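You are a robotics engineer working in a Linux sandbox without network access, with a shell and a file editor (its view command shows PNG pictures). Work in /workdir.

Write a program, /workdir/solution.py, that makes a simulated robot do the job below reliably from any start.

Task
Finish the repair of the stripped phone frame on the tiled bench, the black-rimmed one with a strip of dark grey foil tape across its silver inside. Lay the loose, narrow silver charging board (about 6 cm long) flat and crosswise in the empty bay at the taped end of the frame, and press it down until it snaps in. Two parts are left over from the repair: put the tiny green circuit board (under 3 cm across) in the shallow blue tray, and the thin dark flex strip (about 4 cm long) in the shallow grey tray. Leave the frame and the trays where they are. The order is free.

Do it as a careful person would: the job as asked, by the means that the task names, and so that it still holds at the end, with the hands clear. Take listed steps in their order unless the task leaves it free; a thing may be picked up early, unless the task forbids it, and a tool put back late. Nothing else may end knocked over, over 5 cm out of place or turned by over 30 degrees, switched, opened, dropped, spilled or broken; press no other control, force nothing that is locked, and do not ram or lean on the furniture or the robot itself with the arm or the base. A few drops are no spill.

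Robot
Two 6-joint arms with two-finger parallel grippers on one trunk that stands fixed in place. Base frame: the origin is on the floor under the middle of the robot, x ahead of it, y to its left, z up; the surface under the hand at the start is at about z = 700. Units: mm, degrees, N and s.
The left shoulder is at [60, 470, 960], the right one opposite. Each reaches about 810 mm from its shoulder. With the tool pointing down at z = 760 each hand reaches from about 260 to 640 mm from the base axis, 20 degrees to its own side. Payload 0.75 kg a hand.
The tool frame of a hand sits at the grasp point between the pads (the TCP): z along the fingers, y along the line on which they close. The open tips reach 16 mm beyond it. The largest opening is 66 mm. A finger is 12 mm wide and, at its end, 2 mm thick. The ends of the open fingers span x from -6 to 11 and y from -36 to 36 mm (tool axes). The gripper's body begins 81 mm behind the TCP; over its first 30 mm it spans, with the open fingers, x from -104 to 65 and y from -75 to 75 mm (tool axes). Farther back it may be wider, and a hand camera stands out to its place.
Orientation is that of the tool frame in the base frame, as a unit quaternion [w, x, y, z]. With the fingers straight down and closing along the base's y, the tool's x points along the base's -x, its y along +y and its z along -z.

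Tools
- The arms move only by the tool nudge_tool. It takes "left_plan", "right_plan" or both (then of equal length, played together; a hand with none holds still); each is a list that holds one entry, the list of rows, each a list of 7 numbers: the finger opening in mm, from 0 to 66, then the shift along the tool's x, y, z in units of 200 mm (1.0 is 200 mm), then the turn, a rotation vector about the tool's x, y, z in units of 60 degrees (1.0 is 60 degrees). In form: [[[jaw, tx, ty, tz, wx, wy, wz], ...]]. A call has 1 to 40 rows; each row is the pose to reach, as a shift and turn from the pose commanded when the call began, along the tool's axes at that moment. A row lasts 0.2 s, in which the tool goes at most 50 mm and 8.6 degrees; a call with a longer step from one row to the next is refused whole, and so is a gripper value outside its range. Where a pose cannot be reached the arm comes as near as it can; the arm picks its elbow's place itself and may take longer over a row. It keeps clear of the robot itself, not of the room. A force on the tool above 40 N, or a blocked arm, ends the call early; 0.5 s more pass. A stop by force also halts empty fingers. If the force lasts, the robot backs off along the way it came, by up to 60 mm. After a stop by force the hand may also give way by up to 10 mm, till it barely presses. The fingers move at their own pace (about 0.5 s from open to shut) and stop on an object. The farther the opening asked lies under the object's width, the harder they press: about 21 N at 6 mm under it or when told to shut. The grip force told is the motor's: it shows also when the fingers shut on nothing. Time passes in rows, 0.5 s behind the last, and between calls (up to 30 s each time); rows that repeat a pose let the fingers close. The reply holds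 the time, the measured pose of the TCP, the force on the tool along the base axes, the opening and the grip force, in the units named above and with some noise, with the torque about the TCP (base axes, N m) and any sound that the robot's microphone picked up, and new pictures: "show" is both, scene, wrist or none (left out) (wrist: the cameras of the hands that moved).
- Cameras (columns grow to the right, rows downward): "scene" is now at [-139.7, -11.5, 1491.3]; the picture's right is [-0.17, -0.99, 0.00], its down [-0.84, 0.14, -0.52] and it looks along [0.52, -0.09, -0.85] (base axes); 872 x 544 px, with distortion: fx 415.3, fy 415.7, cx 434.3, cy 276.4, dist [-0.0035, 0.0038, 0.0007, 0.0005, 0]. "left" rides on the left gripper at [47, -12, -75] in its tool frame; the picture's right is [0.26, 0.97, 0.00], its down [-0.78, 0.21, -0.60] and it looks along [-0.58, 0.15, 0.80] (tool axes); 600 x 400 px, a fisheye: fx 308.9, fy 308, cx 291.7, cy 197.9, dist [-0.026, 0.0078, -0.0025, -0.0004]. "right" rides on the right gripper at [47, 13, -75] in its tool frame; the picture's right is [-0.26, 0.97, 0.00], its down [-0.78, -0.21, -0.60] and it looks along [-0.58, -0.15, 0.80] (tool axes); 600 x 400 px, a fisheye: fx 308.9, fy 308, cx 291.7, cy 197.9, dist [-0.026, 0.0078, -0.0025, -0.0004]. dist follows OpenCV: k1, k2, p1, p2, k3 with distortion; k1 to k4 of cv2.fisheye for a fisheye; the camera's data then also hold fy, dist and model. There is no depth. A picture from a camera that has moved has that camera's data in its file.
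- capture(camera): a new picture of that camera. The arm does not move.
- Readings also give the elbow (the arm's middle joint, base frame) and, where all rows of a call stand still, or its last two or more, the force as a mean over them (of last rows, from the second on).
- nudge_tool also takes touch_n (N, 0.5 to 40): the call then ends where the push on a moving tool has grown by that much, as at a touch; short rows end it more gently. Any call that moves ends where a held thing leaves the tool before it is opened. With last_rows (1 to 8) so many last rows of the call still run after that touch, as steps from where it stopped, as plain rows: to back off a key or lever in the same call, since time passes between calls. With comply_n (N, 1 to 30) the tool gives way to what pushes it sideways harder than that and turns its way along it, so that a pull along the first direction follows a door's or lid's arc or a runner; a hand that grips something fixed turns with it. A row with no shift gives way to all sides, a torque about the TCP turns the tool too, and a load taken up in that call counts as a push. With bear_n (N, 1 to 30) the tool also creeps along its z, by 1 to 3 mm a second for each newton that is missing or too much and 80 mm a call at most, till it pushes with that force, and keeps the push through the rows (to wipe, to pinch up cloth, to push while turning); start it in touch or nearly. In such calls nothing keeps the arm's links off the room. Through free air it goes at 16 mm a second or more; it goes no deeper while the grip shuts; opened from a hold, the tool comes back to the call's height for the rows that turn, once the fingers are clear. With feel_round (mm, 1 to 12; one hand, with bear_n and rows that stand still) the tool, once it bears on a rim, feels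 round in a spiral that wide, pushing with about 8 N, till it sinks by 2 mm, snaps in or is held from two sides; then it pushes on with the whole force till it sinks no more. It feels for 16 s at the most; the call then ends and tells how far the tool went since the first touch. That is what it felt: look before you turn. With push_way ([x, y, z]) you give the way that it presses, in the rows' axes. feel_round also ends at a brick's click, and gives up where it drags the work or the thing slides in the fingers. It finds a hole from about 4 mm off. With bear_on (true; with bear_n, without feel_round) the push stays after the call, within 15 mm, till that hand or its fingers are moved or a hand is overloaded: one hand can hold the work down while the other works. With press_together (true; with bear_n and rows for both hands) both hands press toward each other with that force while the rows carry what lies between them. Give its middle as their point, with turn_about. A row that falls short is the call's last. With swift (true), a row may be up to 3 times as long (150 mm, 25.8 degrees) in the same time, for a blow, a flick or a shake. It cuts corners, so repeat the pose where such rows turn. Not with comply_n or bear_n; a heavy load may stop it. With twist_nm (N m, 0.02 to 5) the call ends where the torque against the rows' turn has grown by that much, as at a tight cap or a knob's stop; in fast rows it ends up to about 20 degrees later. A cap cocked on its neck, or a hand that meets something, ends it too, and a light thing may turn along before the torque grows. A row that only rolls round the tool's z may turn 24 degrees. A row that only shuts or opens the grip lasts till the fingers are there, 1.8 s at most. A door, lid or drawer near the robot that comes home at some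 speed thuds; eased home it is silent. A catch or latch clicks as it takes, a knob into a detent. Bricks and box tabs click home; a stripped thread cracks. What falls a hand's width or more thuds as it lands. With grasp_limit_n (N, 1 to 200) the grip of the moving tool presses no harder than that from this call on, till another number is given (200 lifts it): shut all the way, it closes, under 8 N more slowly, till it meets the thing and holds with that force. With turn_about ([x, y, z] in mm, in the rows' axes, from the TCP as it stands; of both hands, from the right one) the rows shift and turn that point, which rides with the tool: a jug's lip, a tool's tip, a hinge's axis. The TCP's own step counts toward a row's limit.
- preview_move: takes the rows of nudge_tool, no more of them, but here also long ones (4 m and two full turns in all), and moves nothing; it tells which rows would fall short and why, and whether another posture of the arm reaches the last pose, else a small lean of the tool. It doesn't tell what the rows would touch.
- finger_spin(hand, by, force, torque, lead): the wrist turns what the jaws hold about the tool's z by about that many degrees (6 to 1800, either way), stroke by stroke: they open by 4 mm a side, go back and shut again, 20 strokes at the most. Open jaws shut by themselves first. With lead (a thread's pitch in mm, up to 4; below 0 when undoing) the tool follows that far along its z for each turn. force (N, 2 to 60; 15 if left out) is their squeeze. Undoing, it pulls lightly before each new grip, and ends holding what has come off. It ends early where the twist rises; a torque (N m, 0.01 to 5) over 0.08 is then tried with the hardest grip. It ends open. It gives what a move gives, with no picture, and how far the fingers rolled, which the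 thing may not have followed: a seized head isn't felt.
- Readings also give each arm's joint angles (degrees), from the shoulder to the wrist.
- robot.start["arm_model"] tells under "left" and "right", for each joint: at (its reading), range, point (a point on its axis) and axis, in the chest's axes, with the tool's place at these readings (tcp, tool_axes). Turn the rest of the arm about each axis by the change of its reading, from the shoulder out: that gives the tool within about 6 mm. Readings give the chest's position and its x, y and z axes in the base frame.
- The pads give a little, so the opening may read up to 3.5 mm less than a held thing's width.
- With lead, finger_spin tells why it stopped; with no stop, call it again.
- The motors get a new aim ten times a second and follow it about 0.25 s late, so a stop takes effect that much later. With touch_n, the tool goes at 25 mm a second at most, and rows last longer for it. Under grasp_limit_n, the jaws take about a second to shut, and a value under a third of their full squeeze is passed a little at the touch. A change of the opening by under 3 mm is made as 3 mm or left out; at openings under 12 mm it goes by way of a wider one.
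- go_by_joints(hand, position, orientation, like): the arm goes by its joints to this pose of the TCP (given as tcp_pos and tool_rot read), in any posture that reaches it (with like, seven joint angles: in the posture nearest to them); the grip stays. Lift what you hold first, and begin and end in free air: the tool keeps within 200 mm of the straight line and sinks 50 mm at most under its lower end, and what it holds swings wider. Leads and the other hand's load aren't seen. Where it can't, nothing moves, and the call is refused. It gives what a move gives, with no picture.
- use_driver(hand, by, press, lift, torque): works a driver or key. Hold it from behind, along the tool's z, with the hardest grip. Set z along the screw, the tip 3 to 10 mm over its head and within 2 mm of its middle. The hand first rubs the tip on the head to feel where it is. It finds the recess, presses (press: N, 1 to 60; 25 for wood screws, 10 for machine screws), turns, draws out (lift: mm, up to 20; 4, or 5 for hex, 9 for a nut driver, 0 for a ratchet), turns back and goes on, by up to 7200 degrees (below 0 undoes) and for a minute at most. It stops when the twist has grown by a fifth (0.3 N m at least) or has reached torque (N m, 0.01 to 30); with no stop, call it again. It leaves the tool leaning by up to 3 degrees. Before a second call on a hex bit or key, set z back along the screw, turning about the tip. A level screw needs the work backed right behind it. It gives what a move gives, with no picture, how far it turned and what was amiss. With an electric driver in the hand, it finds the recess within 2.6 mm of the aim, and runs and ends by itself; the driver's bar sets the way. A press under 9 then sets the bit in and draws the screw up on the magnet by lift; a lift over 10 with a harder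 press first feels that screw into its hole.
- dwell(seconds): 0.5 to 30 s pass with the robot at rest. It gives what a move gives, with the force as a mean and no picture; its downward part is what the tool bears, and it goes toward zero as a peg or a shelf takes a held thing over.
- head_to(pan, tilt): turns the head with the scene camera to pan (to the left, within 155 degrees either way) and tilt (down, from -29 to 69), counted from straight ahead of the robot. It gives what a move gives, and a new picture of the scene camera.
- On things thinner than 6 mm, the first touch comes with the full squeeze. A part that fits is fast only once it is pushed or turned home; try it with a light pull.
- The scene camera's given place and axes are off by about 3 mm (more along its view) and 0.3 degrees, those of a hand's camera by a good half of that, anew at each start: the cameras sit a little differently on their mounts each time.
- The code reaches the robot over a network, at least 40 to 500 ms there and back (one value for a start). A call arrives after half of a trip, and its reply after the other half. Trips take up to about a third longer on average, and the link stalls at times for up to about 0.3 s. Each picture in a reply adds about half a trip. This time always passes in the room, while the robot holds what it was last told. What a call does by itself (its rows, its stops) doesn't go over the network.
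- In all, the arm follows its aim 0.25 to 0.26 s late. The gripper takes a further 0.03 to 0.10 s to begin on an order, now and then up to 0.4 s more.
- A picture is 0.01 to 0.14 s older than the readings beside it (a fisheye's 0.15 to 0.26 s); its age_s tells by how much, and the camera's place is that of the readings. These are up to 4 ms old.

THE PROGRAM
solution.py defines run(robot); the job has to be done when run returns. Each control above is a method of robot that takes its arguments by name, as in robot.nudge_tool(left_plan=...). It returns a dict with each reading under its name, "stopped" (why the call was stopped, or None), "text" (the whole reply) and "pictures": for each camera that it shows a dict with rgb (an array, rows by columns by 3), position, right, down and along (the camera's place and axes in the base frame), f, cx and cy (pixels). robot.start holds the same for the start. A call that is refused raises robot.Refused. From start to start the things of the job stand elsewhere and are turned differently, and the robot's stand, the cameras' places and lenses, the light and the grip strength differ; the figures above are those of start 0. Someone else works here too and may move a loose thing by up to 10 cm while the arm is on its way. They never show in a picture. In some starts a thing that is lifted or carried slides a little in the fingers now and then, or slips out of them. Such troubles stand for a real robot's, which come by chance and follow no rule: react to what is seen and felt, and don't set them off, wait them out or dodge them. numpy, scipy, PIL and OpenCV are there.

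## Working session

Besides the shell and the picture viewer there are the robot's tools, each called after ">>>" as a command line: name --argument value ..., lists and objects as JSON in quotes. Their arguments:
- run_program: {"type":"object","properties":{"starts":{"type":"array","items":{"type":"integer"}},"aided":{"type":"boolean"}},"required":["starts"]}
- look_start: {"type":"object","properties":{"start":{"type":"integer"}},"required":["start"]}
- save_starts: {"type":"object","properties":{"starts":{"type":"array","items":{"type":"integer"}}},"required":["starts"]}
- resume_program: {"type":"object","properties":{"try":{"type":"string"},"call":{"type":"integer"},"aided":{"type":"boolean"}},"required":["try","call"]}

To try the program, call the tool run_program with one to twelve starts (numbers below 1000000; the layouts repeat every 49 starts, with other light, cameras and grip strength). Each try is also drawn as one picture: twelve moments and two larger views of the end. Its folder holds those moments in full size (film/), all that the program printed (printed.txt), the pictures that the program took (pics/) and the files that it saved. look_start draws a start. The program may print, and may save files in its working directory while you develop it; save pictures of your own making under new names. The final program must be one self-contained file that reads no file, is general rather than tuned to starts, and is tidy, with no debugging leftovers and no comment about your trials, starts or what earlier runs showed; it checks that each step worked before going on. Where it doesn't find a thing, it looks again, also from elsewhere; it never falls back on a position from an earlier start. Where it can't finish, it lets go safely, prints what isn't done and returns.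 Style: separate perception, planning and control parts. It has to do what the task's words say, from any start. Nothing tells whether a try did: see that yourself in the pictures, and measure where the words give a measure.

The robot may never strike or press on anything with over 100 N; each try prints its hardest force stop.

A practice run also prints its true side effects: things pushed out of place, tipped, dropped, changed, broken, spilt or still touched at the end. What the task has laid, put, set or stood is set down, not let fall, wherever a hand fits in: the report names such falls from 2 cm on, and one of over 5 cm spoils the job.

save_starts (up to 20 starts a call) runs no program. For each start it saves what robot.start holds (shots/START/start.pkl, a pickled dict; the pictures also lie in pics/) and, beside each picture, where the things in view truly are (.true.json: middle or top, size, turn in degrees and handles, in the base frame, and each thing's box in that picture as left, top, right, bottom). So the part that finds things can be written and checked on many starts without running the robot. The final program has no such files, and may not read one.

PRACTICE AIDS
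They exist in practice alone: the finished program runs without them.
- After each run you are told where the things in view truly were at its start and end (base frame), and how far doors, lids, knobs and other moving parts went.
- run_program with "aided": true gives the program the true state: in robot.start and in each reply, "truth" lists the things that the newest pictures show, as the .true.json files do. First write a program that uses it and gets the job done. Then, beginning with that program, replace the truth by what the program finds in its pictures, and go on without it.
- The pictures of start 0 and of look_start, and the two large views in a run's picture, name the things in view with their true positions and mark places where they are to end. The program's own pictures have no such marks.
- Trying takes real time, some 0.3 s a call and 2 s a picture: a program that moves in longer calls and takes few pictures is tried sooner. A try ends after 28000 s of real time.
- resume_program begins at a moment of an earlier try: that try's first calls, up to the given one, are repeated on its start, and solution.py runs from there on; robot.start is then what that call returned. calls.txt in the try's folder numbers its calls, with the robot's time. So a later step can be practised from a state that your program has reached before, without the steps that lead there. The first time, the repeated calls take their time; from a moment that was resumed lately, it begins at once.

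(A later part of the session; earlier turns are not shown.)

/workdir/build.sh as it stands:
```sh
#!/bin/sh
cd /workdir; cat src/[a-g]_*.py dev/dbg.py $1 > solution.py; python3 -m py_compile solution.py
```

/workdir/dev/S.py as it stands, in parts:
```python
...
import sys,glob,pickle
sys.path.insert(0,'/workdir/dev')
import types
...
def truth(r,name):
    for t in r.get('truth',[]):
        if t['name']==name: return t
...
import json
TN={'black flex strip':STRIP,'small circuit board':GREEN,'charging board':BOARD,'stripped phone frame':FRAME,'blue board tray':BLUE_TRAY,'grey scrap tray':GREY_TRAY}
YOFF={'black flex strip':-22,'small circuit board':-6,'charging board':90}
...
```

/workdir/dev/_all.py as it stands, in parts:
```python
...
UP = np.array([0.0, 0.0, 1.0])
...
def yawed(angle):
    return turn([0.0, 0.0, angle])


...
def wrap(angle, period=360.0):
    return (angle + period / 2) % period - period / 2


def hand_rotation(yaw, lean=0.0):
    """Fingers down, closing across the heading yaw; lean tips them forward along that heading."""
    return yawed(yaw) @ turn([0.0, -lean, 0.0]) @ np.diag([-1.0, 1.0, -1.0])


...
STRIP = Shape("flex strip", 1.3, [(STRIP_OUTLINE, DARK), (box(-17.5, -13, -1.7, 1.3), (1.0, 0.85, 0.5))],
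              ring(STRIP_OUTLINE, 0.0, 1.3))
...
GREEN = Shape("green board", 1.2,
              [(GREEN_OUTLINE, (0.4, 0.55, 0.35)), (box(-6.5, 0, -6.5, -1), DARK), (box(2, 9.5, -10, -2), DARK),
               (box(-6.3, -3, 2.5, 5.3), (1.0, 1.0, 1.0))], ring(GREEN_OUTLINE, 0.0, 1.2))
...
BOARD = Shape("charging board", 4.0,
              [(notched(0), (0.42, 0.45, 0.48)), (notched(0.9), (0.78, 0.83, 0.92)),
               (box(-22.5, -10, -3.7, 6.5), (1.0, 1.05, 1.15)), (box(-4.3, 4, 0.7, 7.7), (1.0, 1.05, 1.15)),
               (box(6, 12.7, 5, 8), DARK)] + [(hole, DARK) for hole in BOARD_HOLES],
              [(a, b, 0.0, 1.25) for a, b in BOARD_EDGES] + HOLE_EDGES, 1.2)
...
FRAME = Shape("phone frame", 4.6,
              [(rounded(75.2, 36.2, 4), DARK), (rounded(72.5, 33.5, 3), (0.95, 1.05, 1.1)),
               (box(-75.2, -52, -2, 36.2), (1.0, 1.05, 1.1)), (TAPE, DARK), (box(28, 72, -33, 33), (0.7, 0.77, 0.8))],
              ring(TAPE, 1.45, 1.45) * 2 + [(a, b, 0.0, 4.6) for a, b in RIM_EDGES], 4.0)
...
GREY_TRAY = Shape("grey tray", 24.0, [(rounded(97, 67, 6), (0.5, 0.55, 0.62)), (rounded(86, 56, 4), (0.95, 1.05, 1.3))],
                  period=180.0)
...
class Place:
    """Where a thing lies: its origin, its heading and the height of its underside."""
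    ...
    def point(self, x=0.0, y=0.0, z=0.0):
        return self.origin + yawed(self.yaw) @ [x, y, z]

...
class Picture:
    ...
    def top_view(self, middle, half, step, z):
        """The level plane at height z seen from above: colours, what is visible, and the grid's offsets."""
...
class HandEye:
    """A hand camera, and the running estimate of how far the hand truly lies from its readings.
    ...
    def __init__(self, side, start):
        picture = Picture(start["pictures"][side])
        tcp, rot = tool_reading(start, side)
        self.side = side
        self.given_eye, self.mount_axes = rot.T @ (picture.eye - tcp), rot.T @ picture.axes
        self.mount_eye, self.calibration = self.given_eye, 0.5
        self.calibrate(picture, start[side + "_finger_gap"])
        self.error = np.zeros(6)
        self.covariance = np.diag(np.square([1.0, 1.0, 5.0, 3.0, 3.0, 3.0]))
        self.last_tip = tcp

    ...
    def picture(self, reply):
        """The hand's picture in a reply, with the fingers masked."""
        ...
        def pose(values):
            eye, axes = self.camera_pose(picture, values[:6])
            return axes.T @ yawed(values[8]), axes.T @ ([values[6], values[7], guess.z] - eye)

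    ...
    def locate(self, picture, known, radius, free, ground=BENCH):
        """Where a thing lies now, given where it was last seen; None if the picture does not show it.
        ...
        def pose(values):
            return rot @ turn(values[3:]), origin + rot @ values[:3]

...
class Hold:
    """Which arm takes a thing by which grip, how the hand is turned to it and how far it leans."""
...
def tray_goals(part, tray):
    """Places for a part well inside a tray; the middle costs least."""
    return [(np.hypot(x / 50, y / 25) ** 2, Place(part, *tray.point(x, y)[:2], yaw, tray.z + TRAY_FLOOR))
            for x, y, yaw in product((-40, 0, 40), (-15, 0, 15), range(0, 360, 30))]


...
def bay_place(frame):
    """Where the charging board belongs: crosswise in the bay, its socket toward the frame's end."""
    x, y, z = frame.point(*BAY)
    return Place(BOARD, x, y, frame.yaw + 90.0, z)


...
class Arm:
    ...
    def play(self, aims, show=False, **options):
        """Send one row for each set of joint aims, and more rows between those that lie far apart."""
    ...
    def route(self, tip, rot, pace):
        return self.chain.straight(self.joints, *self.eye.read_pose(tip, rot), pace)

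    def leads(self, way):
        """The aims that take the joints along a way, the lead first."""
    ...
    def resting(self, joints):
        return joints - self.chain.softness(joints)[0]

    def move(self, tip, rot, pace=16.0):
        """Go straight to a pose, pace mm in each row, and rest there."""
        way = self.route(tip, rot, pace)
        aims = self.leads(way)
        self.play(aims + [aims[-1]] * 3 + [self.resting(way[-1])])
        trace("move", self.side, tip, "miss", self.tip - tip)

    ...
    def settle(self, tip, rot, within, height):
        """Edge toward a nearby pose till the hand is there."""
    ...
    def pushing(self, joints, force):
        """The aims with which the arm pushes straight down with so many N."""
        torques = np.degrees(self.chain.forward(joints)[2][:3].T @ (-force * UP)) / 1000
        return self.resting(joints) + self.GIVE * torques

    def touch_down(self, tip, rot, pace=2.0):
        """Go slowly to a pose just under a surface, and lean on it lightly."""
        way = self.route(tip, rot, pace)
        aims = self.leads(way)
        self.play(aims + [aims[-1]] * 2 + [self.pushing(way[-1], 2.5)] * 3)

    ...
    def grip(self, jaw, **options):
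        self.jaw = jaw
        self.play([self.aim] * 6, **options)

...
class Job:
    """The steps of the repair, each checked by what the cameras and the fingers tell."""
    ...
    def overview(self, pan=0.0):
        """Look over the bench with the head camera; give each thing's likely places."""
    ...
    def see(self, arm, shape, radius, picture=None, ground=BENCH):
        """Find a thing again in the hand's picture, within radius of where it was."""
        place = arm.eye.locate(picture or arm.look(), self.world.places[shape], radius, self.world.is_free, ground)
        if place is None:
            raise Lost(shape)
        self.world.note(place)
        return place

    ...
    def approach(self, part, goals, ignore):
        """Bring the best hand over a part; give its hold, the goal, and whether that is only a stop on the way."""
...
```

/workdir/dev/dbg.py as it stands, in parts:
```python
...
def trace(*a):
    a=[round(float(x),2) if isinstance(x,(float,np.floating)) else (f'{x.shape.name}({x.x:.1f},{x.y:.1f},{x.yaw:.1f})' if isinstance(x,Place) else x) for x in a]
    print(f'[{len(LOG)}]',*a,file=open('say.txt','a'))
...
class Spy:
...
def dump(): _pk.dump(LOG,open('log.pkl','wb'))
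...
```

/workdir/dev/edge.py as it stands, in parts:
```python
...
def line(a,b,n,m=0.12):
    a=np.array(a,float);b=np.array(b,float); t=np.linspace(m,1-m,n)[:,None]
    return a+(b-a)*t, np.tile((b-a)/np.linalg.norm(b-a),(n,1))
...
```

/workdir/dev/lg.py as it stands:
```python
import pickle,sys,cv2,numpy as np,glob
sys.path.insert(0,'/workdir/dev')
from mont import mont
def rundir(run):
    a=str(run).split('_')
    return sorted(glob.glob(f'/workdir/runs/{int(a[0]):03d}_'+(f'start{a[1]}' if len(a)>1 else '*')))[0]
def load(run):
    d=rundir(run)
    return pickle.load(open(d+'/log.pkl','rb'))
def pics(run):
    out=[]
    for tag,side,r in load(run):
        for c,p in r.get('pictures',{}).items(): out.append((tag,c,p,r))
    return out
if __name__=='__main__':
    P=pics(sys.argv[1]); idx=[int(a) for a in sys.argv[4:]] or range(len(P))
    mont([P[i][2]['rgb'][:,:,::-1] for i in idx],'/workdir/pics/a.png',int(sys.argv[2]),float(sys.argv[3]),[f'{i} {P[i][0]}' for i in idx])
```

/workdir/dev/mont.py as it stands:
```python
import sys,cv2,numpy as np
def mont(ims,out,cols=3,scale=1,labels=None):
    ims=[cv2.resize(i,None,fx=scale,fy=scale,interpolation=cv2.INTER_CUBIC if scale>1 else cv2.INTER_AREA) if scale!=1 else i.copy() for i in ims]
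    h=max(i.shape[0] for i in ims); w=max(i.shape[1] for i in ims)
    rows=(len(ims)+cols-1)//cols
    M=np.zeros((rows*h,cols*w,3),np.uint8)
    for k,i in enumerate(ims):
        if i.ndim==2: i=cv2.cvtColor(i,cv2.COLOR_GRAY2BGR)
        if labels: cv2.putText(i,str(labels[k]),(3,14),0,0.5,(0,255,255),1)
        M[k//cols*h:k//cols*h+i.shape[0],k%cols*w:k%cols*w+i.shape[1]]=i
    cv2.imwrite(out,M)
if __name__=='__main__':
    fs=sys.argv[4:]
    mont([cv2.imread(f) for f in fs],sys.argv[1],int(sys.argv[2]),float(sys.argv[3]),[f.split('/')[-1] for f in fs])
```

View /workdir/pics/a.png

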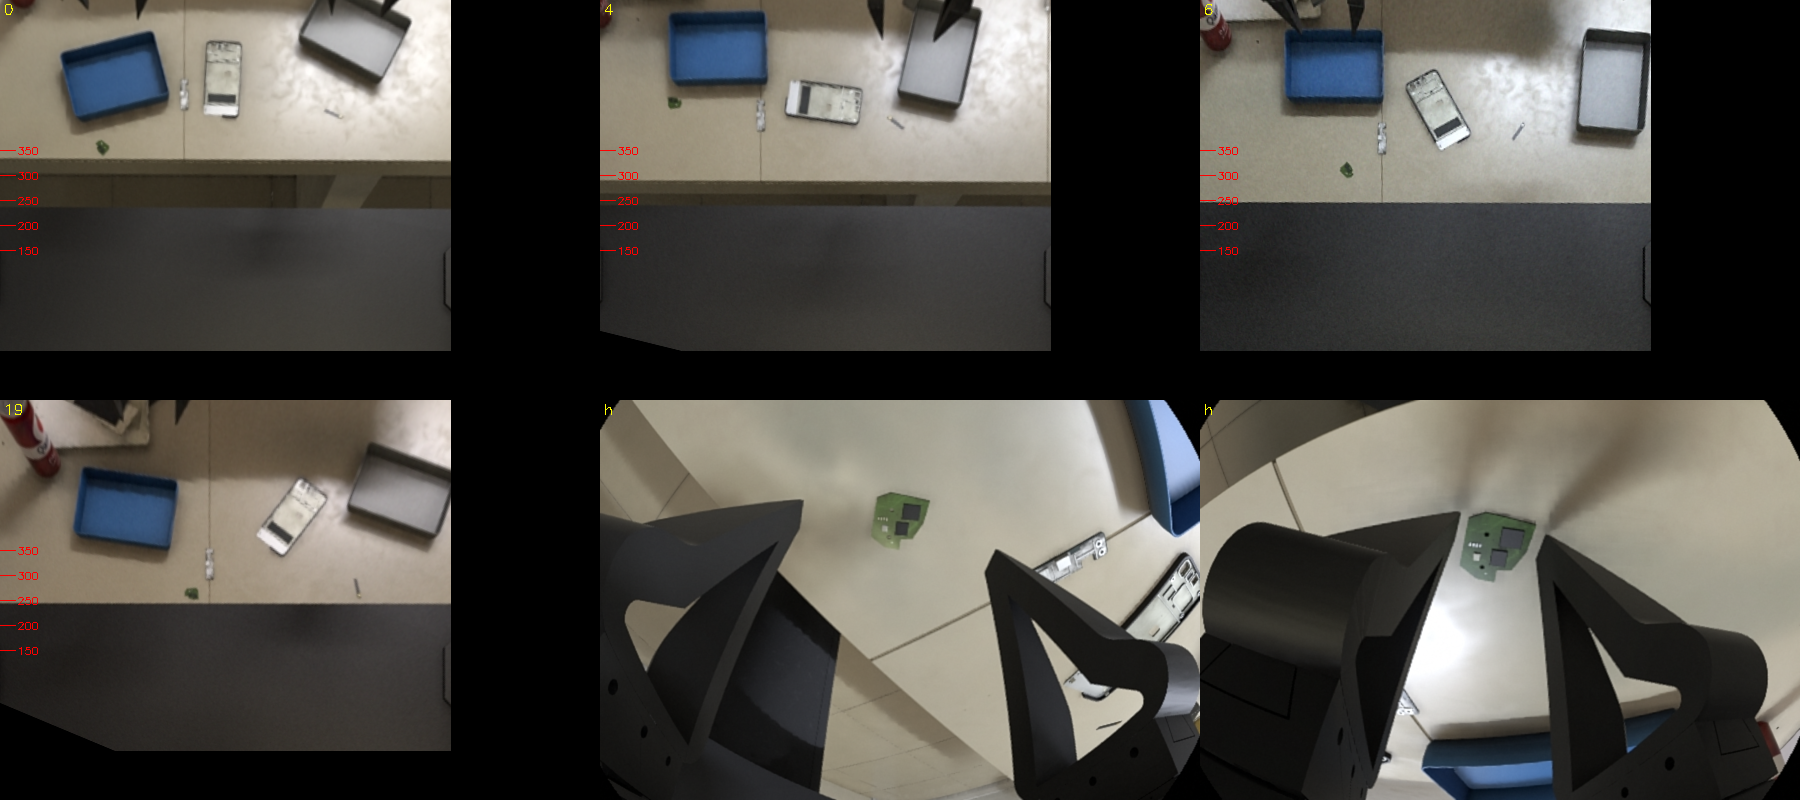

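```bash
cd /workdir && python3 - <<'E'
import sys; sys.path.insert(0,'/workdir/dev')
from S import *
L=load(19); eye=HandEye('left',L[0][2]); ims=[]
for i,(n,kw,r) in enumerate(L):
    if 'left' in (r.get('pictures') or {}) and i>40:
        t=truth(r,'small circuit board'); k=Place(GREEN,*t['centre'][:2],t['yaw']-6)
        pic=eye.picture(r); p=eye.locate(pic,k,15,lambda p:True)
        if p is None: continue
        if i>230 and len(ims)<6:
            c,v,o=pic.top_view(np.array([p.x-50,p.y]),70,0.33,700.); c=c*v[...,None].astype(np.uint8)
            im=np.ascontiguousarray(c.transpose(1,0,2)[::-1,::-1,::-1]); dx=t['centre'][0]-p.x
            for x in range(210,270,10):
                rr=int((p.x-50+o[-1]-(x-dx))/0.33); cv2.line(im,(0,rr),(15,rr),(0,0,255)); cv2.line(im,(200,rr),(215,rr),(0,0,255)); cv2.putText(im,str(x),(17,rr+4),0,0.4,(0,0,255))
            ims.append(im); print(i,t['centre'],p.origin,eye.error)
mont(ims,'pics/a.png',3,1.0,['']*6)
E
```

```text
239 [294.0, 166.0, 701.0] [291.89 166.51 700.  ] [ 0.01 -0.25 -0.4   0.27  0.27  0.04]
241 [294.0, 166.0, 701.0] [292.36 166.84 700.  ] [ 0.01 -0.25 -0.21  0.28  0.25  0.04]
248 [307.0, 151.0, 701.0] [305.08 152.38 700.  ] [ 0.01 -0.26 -0.21  0.26  0.32  0.06]
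250 [307.0, 151.0, 701.0] [305.48 152.59 700.  ] [ 0.02 -0.25 -0.14  0.21  0.43  0.08]
259 [290.0, 162.0, 701.0] [288.49 162.8  700.  ] [ 0.02 -0.25 -0.28  0.25  0.41  0.11]
261 [290.0, 162.0, 701.0] [288.63 162.96 700.  ] [ 0.03 -0.25 -0.11  0.27  0.39  0.14]
```

View /workdir/pics/a.png

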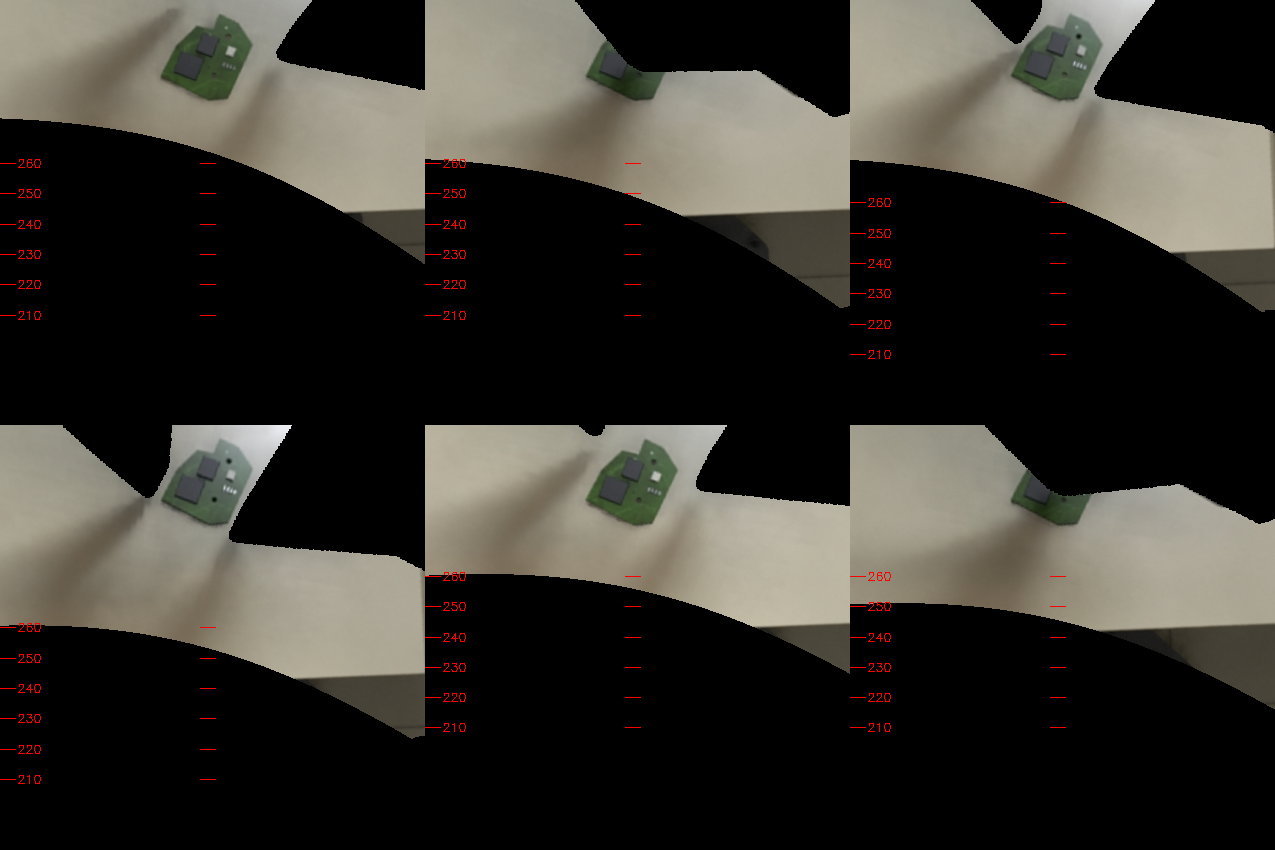

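```bash
cd /workdir && cat > dev/e10.py <<'E'
def run(robot):
    robot=Spy(robot)
    try: main(robot)
    finally: dump()
TNAME={STRIP:'black flex strip',GREEN:'small circuit board',BOARD:'charging board'}
YO={STRIP:-22,GREEN:-6,BOARD:90}
def monitor(A,part,jaw,tag,rot):
    t0=truth(A.reply,TNAME[part]); out=''; z=A.tip.copy()
    def note():
        t=truth(A.reply,TNAME[part])
        if not t: return '(?)'
        d=(np.array(t['centre'])-t0['centre'])@yawed(t0['yaw']+YO[part])
        return f"({d[0]:.0f},{d[1]:.0f},{d[2]:.0f},t{t['tilt']},g{A.gap},F{A.reply[A.side+'_finger_force']:.0f})"
    A.jaw=jaw
    try:
        for _ in range(2): A.play([A.aim]*2,grasp_limit_n=200); out+=note()
        A.move(A.tip+8*UP,A.rot,2.0); out+='^'+note(); A.play([A.aim]*10); out+=note()
        A.move(z,rot,2.0)
    except Trouble as e: out+=note()+str(e)[-60:-30]
    trace('TRIAL',part.name[:4],tag,out)
def main(robot):
    J=Job(robot); J.overview()
    hold,goal,_=J.approach(BOARD,[(0.0,bay_place(J.world.places[FRAME]))],(FRAME,)); A=J.arms[hold.side]
    h=replace(hold,lean=0); A.jaw=h.jaw; tip,rot=h.pose(J.world.places[BOARD]); A.move(tip+14*UP,rot,6.0); J.see(A,BOARD,10); floor=None
    for up,sq in ((0,3),(0,8),(0.8,3),(0.8,8),(1.6,3),(1.6,8),(2.2,3)):
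        tip,rot=h.pose(J.see(A,BOARD,20)); A.settle(tip+6*UP,rot,0.6,2.5); A.touch_down(tip-2.5*UP,rot); floor=A.tip[2]
        if up: A.settle(A.tip+up*UP,rot,2.0,0.25)
        monitor(A,BOARD,max(0,h.grip.width-sq),f'floor{floor-700:.1f} up{A.tip[2]-floor:.1f} sq{sq}',rot)
        A.jaw=h.jaw; A.play([A.resting(A.joints)]*3); A.move(tip+9*UP,rot,3.0)
    part=STRIP
    hold,goal,_=J.approach(part,tray_goals(part,J.world.places[GREY_TRAY]),()); A=J.arms[hold.side]
    h=Hold(hold.side,hold.grip,180.0,-15); A.jaw=12.0
    tip,rot=h.pose(J.world.places[part]); A.move(tip+16*UP,rot,8.0); tip,rot=h.pose(J.see(A,part,20)); A.move(tip+6*UP,rot,3.0); tip,rot=h.pose(J.see(A,part,20))
    A.settle(tip+5*UP,rot,0.7,2.5); h0=replace(h,lean=0); tip,rot=h0.pose(J.world.places[part]); A.move(tip+5*UP,rot,3.0); tip,rot=h0.pose(J.see(A,part,20)); A.settle(tip+4*UP,rot,0.7,2.5)
    A.jaw=8.5; A.touch_down(tip-2*UP,rot); t=truth(A.reply,TNAME[part]); d=wrap(180-(t['yaw']-22))
    rot=yawed(d*1.25)@rot; way=A.route(np.r_[A.tip[:2],698.0],rot,2.0); A.play([x+A.pushing(j,2)-A.resting(j) for x,j in zip(A.leads(way),way)]); trace('TR turned',truth(A.reply,TNAME[part]))
    t=truth(A.reply,TNAME[part]); J.world.note(replace(J.world.places[part],yaw=t['yaw']-22)); A.move(A.tip+9*UP,rot,3.0)
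    for k,(sq,depth) in enumerate(((2,3),(4,3),(6,3),(6,1.5),(6,0.7))):
        pl=J.see(A,part,25); t=truth(A.reply,TNAME[part]); shift=np.array([246-t['centre'][0],0,0])
        if abs(shift[0])>2:
            A.jaw=0.0; rot=hand_rotation(0,-15); at=pl.point(-6,0,0)
            A.move(at+8*UP,rot,4.0); pl=J.see(A,part,10); at=pl.point(-5,0,1.3); A.settle(at+5*UP,rot,0.6,2.5); A.touch_down(at-2*UP,rot)
            for _ in range(2):
                t=truth(A.reply,TNAME[part]); shift=np.array([246-t['centre'][0],0,0]); a=A.tip
                way=A.route(np.r_[(A.tip+shift*(1 if abs(shift[0])<30 else 0.9))[:2],698.0],rot,3.0); aims=[x+A.pushing(j,4)-A.resting(j) for x,j in zip(A.leads(way),way)]; A.play(aims+[aims[-1]]*2+[A.pushing(way[-1],3)])
                J.world.note(replace(J.world.places[part],x=J.world.places[part].x+A.tip[0]-a[0],y=J.world.places[part].y+A.tip[1]-a[1])); trace('TR dragged',truth(A.reply,TNAME[part]))
            A.move(A.tip+8*UP,rot,3.0); A.grip(14.0); pl=J.see(A,part,25)
        t=truth(A.reply,TNAME[part]); A.jaw=14.0
        over=(t['centre'][0]-240)+3+0.8*depth+4.7; rot=hand_rotation(pl.yaw+180,-15); at=pl.point(over,0,1.3)
        A.move(at+6*UP,rot,3.0); pl=J.see(A,part,10); at=pl.point(over,0,1.3); A.settle(at+4*UP,rot,0.6,2.0)
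        A.move(at+(1.0-depth)*UP,rot,1.5); A.settle(at+(1.0-depth)*UP,rot,0.8,0.4)
        monitor(A,part,5.8-min(sq,5.8),f'over{over:.0f} z{A.tip[2]-at[2]-1:.1f} f{A.force[2]:.0f} sq{sq}',A.rot)
        A.jaw=14.0; A.play([A.resting(A.joints)]*3); A.move(at+9*UP,rot,3.0)
E
./build.sh dev/e10.py
```

```text
(no output)
```

>>> run_program --starts '[6]' --aided true

```text
start 6: the program crashed; ended at 203 s after 96 calls; force stops 0; side effects: none; picture: runs/020_start6/film.png
truly, at the start (base frame, mm): stripped phone frame middle [425.0, -32.0, 703.0], turned 29.0 degrees; small circuit board middle [306.0, 148.0, 701.0], turned 50.0 degrees; board tray top [500.0, 170.0, 702.0], turned -90.0 degrees; black flex strip middle [385.0, -192.0, 701.0], turned 169.0 degrees; scrap tray top [471.0, -375.0, 702.0], turned -4.0 degrees; grey scrap tray middle [471.0, -375.0, 712.0], turned -4.0 degrees; charging board middle [370.0, 80.0, 702.0], turned -90.0 degrees; foil tape strip middle [400.0, -65.0, 702.0], turned 29.0 degrees; foil tape tail middle [390.0, -47.0, 702.0], turned to -0.2 degrees (shut 0.0, open 100.0); far board catch middle [355.0, -35.0, 703.0], slid to -0.0 (shut 0.0, open 1.0); narrow charger lead tip middle [593.0, -493.0, 703.0], turned 179.0 degrees; foil tape tail middle [382.0, -33.0, 702.0], turned to 0.2 degrees (shut 0.0, open 100.0); blue board tray middle [500.0, 170.0, 712.0], turned -90.0 degrees; wide charger lead tip middle [659.0, -468.0, 703.0], turned 135.0 degrees; gold phone back cover middle [809.0, -268.0, 961.0], turned -147.0 degrees; white charging lead middle [674.0, -532.0, 711.0]
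truly, at the end (base frame, mm): stripped phone frame middle [425.0, -32.0, 703.0], turned 29.0 degrees; small circuit board middle [306.0, 148.0, 701.0], turned 50.0 degrees; board tray top [500.0, 170.0, 702.0], turned -90.0 degrees; black flex strip middle [385.0, -192.0, 701.0], turned 169.0 degrees; scrap tray top [471.0, -375.0, 702.0], turned -4.0 degrees; charging board middle [372.0, 72.0, 702.0], turned -92.0 degrees; foil tape tail middle [382.0, -33.0, 702.0], turned to 0.2 degrees (shut 0.0, open 100.0); far board catch middle [355.0, -35.0, 703.0], slid to -0.0 (shut 0.0, open 1.0); foil tape tail middle [390.0, -47.0, 702.0], turned to -0.2 degrees (shut 0.0, open 100.0); foil tape strip middle [400.0, -65.0, 702.0], turned 29.0 degrees; blue board tray middle [500.0, 170.0, 712.0], turned -90.0 degrees; near board catch middle [386.0, -90.0, 703.0], slid to -0.0 (shut 0.0, open 1.0); small ivory phone shell middle [679.0, 251.0, 709.0], turned -95.0 degrees; white backlight panel middle [667.0, 276.0, 713.0], turned -128.0 degrees; black phone back cover middle [709.0, 217.0, 702.0], turned -52.0 degrees; empty red can middle [566.0, 404.0, 768.0], turned -132.0 degrees
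truly, parts that move: foil tape tail turns from 0 (shut) to 100 (open) degrees: -0.2 at the start, -0.2 to -0.2 on the way, -0.2 at the end; far board catch slides from 0 (shut) to 1 (open) mm: -0 at the start, -0 to -0 on the way, -0 at the end; foil tape tail turns from 0 (shut) to 100 (open) degrees: 0.2 at the start, 0.2 to 0.2 on the way, 0.2 at the end; near board catch slides from 0 (shut) to 1 (open) mm: -0 at the start, -0 to -0 on the way, -0 at the end
Traceback (most recent call last):
  File "solution.py", line 1342, in run
    try: main(robot)
         ~~~~^^^^^^^
  File "solution.py", line 1365, in main
    tip,rot=h.pose(J.see(A,BOARD,20)); A.settle(tip+6*UP,rot,0.6,2.5); A.touch_down(tip-2.5*UP,rot); floor=A.tip[2]
                   ~~~~~^^^^^^^^^^^^
  File "solution.py", line 1058, in see
    raise Lost(shape)
<run_path>.Lost: the charging board is not where it was
```

```bash
cd /workdir; grep "TRIAL\|TR \|skip\|lost" runs/020_start6/say.txt | cut -c1-220 | sed 's/TRIAL //; s/stage=//'
```

```text
[21] char floor1.1 up0.0 sq3 (0,-1,0,t0,g6.0,F20)(0,-1,0,t0,g6.0,F20)^(0,-1,9,t0,g6.0,F20)(0,-1,9,t0,g6.0,F19)
[36] char floor1.3 up0.0 sq8 (0,0,0,t0,g6.0,F22)(0,0,0,t0,g6.0,F22)^(0,0,8,t0,g6.0,F22)(0,-1,8,t0,g6.0,F22)
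[49] char floor1.1 up0.8 sq3 (0,0,0,t0,g6.0,F20)(0,0,0,t0,g6.0,F21)^(0,0,9,t0,g6.0,F20)(0,0,9,t0,g6.0,F21)
[65] char floor1.4 up0.6 sq8 (0,0,0,t0,g6.0,F22)(0,0,0,t0,g6.0,F22)^(1,-1,8,t0,g6.0,F22)(1,-1,8,t0,g6.0,F22)
[80] char floor1.0 up1.6 sq3 (-1,-2,0,t0,g6.0,F20)(-1,-2,0,t0,g6.0,F20)^(0,-2,9,t0,g6.0,F20)(0,-3,9,t0,g6.0,F20)
[94] char floor1.1 up1.4 sq8 (0,-1,0,t1,g6.0,F22)(0,-1,0,t1,g6.0,F22)^(0,-1,8,t1,g6.0,F22)(0,-2,9,t1,g6.0,F22)
```

```bash
cd /workdir; ls; ls dev src runs; wc -l src/* dev/*.py; cat build.sh
```

```text
__pycache__
build.sh
dev
pics
runs
shots
solution.py
src
start0
tab.py
dev:
S.py
_all.py
ba.py
base.py
cam.py
course.py
dbg.py
e1.py
e10.py
e2.py
e3.py
e4.py
e5.py
e6.py
e7.py
e8.py
e9.py
edge.py
fit.py
h.py
jm.py
kin.py
lg.py
main.py
mont.py
say.sh
t.py
t2.py
t3.py
t4.py
tmp.pkl
trials.py
views.py

runs:
002_start0
003_start0
004_start17
005_start15
005_start7
006_start3
007_start15
008_start15
009_start15
009_start4
010_start15
011_start15
012_start3
013_start15
013_start3
014_start15
014_start52
015_start52
016_start52
017_start6
018_start6
019_start6
020_start6

src:
a_head.py
b_shapes.py
c_percept.py
d_kin.py
e_plan.py
f_control.py
g_job.py
    52 src/a_head.py
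   170 src/b_shapes.py
   336 src/c_percept.py
   110 src/d_kin.py
   181 src/e_plan.py
   140 src/f_control.py
   323 src/g_job.py
    31 dev/S.py
  1312 dev/_all.py
    83 dev/ba.py
    39 dev/base.py
    37 dev/cam.py
    22 dev/course.py
    27 dev/dbg.py
    39 dev/e1.py
    53 dev/e10.py
    32 dev/e2.py
    23 dev/e3.py
    29 dev/e4.py
    36 dev/e5.py
    38 dev/e6.py
    21 dev/e7.py
    47 dev/e8.py
    56 dev/e9.py
    69 dev/edge.py
    62 dev/fit.py
    12 dev/h.py
    42 dev/jm.py
    30 dev/kin.py
    17 dev/lg.py
     4 dev/main.py
    14 dev/mont.py
    12 dev/t.py
    12 dev/t2.py
     8 dev/t3.py
    13 dev/t4.py
    13 dev/trials.py
    18 dev/views.py
  3563 total
#!/bin/sh
cd /workdir; cat src/[a-g]_*.py dev/dbg.py $1 > solution.py; python3 -m py_compile solution.py
```

```bash
cd /workdir; cat src/a_head.py src/b_shapes.py
```

```text
"""Finish the phone repair: snap the charging board into the frame and sort the two left-over parts.

Units are mm, degrees and N. Places are in the base frame, with the bench as a level plane.
The file has five parts: geometry, shapes, perception, planning and control; the job comes last.
"""
from dataclasses import dataclass, replace
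from itertools import product

import cv2
import numpy as np
from scipy.ndimage import map_coordinates
from scipy.spatial.transform import Rotation

BENCH_Z = 700.0
TIP = np.array([3.8, 0.0, 16.0])   # middle between the fingers' ends, in the tool frame
TIP_HALF = 4.9                     # half the length of a finger's end along the tool's x
UP = np.array([0.0, 0.0, 1.0])


# ------------------------------------------------------------------ geometry

def turn(vector):
    """Rotation matrix of a rotation vector in degrees."""
    return cv2.Rodrigues(np.radians(np.asarray(vector, float)))[0]


def turn_vector(rot):
    return Rotation.from_matrix(rot).as_rotvec(degrees=True)


def yawed(angle):
    return turn([0.0, 0.0, angle])


def heading(angle):
    return yawed(angle)[:, 0]


def wrap(angle, period=360.0):
    return (angle + period / 2) % period - period / 2


def hand_rotation(yaw, lean=0.0):
    """Fingers down, closing across the heading yaw; lean tips them forward along that heading."""
    return yawed(yaw) @ turn([0.0, -lean, 0.0]) @ np.diag([-1.0, 1.0, -1.0])


def tip_drop(lean):
    """How far the lowest corner of a leaning finger lies under the middle of its end."""
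    return TIP_HALF * abs(np.sin(np.radians(lean)))


# ------------------------------------------------------------------ shapes

class Shape:
    """What a thing looks like from above, in its own frame.

    paint lists polygons with their colours as shares of the bench's colour, the outline first.
    edges lists straight edges as (start, end, foot, top), each with the darker side on its left:
    an upright wall that shows its foot to a camera on its bright side and its top to any other.
    """

    def __init__(self, name, height, paint, edges=(), spacing=1.0, period=360.0, thing=None):
        self.name, self.height, self.paint, self.period = name, height, paint, period
        self.thing = thing or self   # the thing the right way up, if this is another side of it
        self.outline = np.array(paint[0][0], float)
        self.radius = np.linalg.norm(self.outline, axis=1).max()
        rows = []
        for start, end, foot, top in edges:
            start, end = np.array(start, float), np.array(end, float)
            length = np.linalg.norm(end - start)
            count = max(1, round(length / spacing))
            for part in (np.arange(count) + 0.8) / (count + 0.6):
                rows.append([*(start + part * (end - start)), *((end - start) / length), foot, top])
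        rows = np.array(rows).reshape(-1, 6)
        self.spots, self.ways, self.foot, self.top = rows[:, :2], rows[:, 2:4], rows[:, 4], rows[:, 5]

    def corners(self):
        return np.array([(x, y, z) for x, y in self.outline for z in (0.0, self.height)])

    def drawing(self, yaw, step, half, ground):
        """The thing turned by yaw on a plain ground, and the cells that it covers."""
        size = 2 * half + 1
        colours, cover = np.full((4 * size, 4 * size, 3), ground, np.float32), np.zeros((4 * size, 4 * size), np.float32)
        for corners, colour in self.paint:
            cells = 4 * (np.array(corners) @ yawed(yaw)[:2, :2].T / step + half) + 1.5
            cv2.fillPoly(colours, [np.round(16 * cells).astype(np.int32)], colour, shift=4)
            cv2.fillPoly(cover, [np.round(16 * cells).astype(np.int32)], 1.0, shift=4)
        return [cv2.resize(image, (size, size), interpolation=cv2.INTER_AREA) for image in (colours, cover)]

    def edges(self, eye):
        """Points on the edges as an eye in the thing's frame sees them, and their directions."""
        to_eye = eye[:2] - self.spots
        outside = to_eye[:, 0] * self.ways[:, 1] - to_eye[:, 1] * self.ways[:, 0] > 0
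        points = np.column_stack([self.spots, np.where(outside, self.foot, self.top)])
        return points, np.column_stack([self.ways, np.zeros(len(points))])


def ring(corners, foot, top):
    """The edges of a dark polygon whose corners run anticlockwise."""
    return [(a, b, foot, top) for a, b in zip(corners, corners[1:] + corners[:1])]


def box(x0, x1, y0, y1):
    return [(x0, y0), (x1, y0), (x1, y1), (x0, y1)]


def disc(x, y, radius):
    return [(x + radius * np.cos(angle), y + radius * np.sin(angle)) for angle in np.arange(6) * np.pi / 3]


def rounded(half_x, half_y, cut):
    x, y = half_x - cut, half_y - cut
    return [(-x, -half_y), (x, -half_y), (half_x, -y), (half_x, y), (x, half_y), (-x, half_y), (-half_x, y), (-half_x, -y)]


def mirrored(corners):
    return [(x, -y) for x, y in corners[::-1]]


def notched(inset):
    """The charging board's outline, drawn so far inside its edge."""
    corners = rounded(31.1 - inset, 8.05 - inset, 1.8)
    notch = [(11.5 - inset, inset - 8.05), (11.5 - inset, inset - 2.6), (20 + inset, inset - 2.6), (20 + inset, inset - 8.05)]
    return corners[:1] + notch + corners[1:]


BENCH, DARK = (1.0, 1.0, 1.0), (0.33, 0.34, 0.38)
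STRIP_OUTLINE = [(-21.56, -3.16), (18.26, -3.0), (20.15, 2.36), (-17.64, 3.2)]
GREEN_OUTLINE = [(-14.61, 1.89), (-14.42, -4.93), (-8.87, -4.36), (-7.63, -9.61), (1.27, -12.67),
                 (12.34, -12.76), (12.34, 4.94), (8.93, 10.2), (-10.28, 9.47)]
BOARD_HOLES = [disc(-25.0, 3.0, 1.1), disc(24.9, 3.05, 1.1), disc(25.8, -3.4, 1.1)]
BOARD_EDGES = [((-28, -8.1), (11.6, -8.1)), ((11.6, -8.1), (11.6, -2.8)), ((11.6, -2.8), (20.2, -2.8)),
               ((20.2, -2.8), (20.2, -8.1)), ((20.2, -8.1), (28, -8.1)), ((31.05, -5.5), (31.05, 5.5)),
               ((28, 8.1), (6, 8.1)), ((-6, 8.1), (-28, 8.1)), ((-31.05, 5.5), (-31.05, -5.5))]
PLATE_EDGES = [((10.3, -7.3), (-27, -7.3)), ((10.7, -2.5), (10.7, -6.5)), ((20.2, -2), (11.6, -2)), ((27.5, -7.25), (22, -7.25)),
               ((30, 4.5), (30, -4.5)), ((14, 7.2), (27.5, 7.2)), ((-27, 7.2), (-6, 7.2)), ((-30.2, -4.5), (-30.2, 4.5))]
HOLE_EDGES = [edge for hole in BOARD_HOLES for edge in ring(hole, 2.5, 2.5)]
TAPE = box(-47.0, -29.0, -28.0, 28.0)
RIM_EDGES = [((-68, -36.2), (68, -36.2)), ((75.2, -28), (75.2, 28)), ((68, 36.2), (-52, 36.2)), ((-75.2, -5), (-75.2, -28))]

STRIP = Shape("flex strip", 1.3, [(STRIP_OUTLINE, DARK), (box(-17.5, -13, -1.7, 1.3), (1.0, 0.85, 0.5))],
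              ring(STRIP_OUTLINE, 0.0, 1.3))
STRIP_BACK = Shape(STRIP.name, 1.3, [(mirrored(STRIP_OUTLINE), DARK)], ring(mirrored(STRIP_OUTLINE), 0.0, 1.3), thing=STRIP)
STRIP_ON_EDGE = Shape(STRIP.name, 5.8, [(box(-20, 20, -1.5, 1.5), DARK)], ring(box(-19.3, 19.3, -0.5, 0.5), 0.0, 5.8),
                      period=180.0, thing=STRIP)
GREEN = Shape("green board", 1.2,
              [(GREEN_OUTLINE, (0.4, 0.55, 0.35)), (box(-6.5, 0, -6.5, -1), DARK), (box(2, 9.5, -10, -2), DARK),
               (box(-6.3, -3, 2.5, 5.3), (1.0, 1.0, 1.0))], ring(GREEN_OUTLINE, 0.0, 1.2))
GREEN_BACK = Shape(GREEN.name, 1.2, [(mirrored(GREEN_OUTLINE), (0.4, 0.55, 0.35))], ring(mirrored(GREEN_OUTLINE), 0.0, 1.2), thing=GREEN)
BOARD = Shape("charging board", 4.0,
              [(notched(0), (0.42, 0.45, 0.48)), (notched(0.9), (0.78, 0.83, 0.92)),
               (box(-22.5, -10, -3.7, 6.5), (1.0, 1.05, 1.15)), (box(-4.3, 4, 0.7, 7.7), (1.0, 1.05, 1.15)),
               (box(6, 12.7, 5, 8), DARK)] + [(hole, DARK) for hole in BOARD_HOLES],
              [(a, b, 0.0, 1.25) for a, b in BOARD_EDGES] + HOLE_EDGES, 1.2)
BOARD_FACE = Shape("charging board's face", 4.0, BOARD.paint, [(a, b, 1.1, 1.1) for a, b in PLATE_EDGES] + 2 * HOLE_EDGES, 1.2)
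FRAME = Shape("phone frame", 4.6,
              [(rounded(75.2, 36.2, 4), DARK), (rounded(72.5, 33.5, 3), (0.95, 1.05, 1.1)),
               (box(-75.2, -52, -2, 36.2), (1.0, 1.05, 1.1)), (TAPE, DARK), (box(28, 72, -33, 33), (0.7, 0.77, 0.8))],
              ring(TAPE, 1.45, 1.45) * 2 + [(a, b, 0.0, 4.6) for a, b in RIM_EDGES], 4.0)
BLUE_TRAY = Shape("blue tray", 24.0, [(rounded(97, 67, 6), (0.15, 0.35, 0.65)), (rounded(86, 56, 4), (0.3, 0.65, 1.25))],
                  period=180.0)
GREY_TRAY = Shape("grey tray", 24.0, [(rounded(97, 67, 6), (0.5, 0.55, 0.62)), (rounded(86, 56, 4), (0.95, 1.05, 1.3))],
                  period=180.0)
CAN = Shape("can", 136.0, [(rounded(27, 27, 12), (0.8, 0.2, 0.2))])
LOOKS = {STRIP: (STRIP, STRIP_BACK, STRIP_ON_EDGE), GREEN: (GREEN, GREEN_BACK)}


class Fingers:
    """The outline of both fingertips at one opening, in the tool frame."""

    def __init__(self, gap):
        self.gap = gap

    def edges(self, eye):
        points, ways = [], []
        for side in (1, -1):
            y = self.gap / 2
            lines = [((8.7, y, 16), (-1.1, y, 16)), ((11.7, y + 8.4, 1), (8.7, y + 2.1, 16))]
            if abs(side * y - eye[1]) > 8:
                lines.append(((-1.1, y, 16), (-6.3, y + 1.4, 1)))
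            for start, end in np.array(lines) * [1, side, 1]:
                points.append(start + np.linspace(0.12, 0.88, 10)[:, None] * (end - start))
                ways.append(np.tile(side * (end - start) / np.linalg.norm(end - start), (10, 1)))
        return np.vstack(points), np.vstack(ways)

    def solids(self):
        """Corners of convex bodies that cover the fingers."""
        y = self.gap / 2
        blade = [(8.7, y, 16), (-1.1, y, 16), (8.7, y + 2.1, 16), (-1.1, y + 2.1, 16),
                 (19, y + 23, -34), (19, y + 2, -34), (-18.5, y + 4, -34), (-18.5, y + 23, -34)]
        root = [(x, y + out, z) for x in (-30, 21) for out in (2, 33) for z in (-36, -70)]
        return [np.array(body, float) * [1, side, 1] for body in (blade, root) for side in (1, -1)]


@dataclass
class Place:
    """Where a thing lies: its origin, its heading and the height of its underside."""
    shape: Shape
    x: float
    y: float
    yaw: float
    z: float = BENCH_Z

    @property
    def origin(self):
        return np.array([self.x, self.y, self.z])

    def point(self, x=0.0, y=0.0, z=0.0):
        return self.origin + yawed(self.yaw) @ [x, y, z]

    def local(self, points):
        return (np.asarray(points, float) - self.origin) @ yawed(self.yaw)

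    def clearance(self, points):
        """Level distance from points to the thing's bounding box; negative inside it."""
        low, high = self.shape.outline.min(0), self.shape.outline.max(0)
        local = self.local(points)[..., :2]
        over = np.maximum(low - local, local - high)
        return np.linalg.norm(np.maximum(over, 0), axis=-1) + np.minimum(over.max(-1), 0)
```

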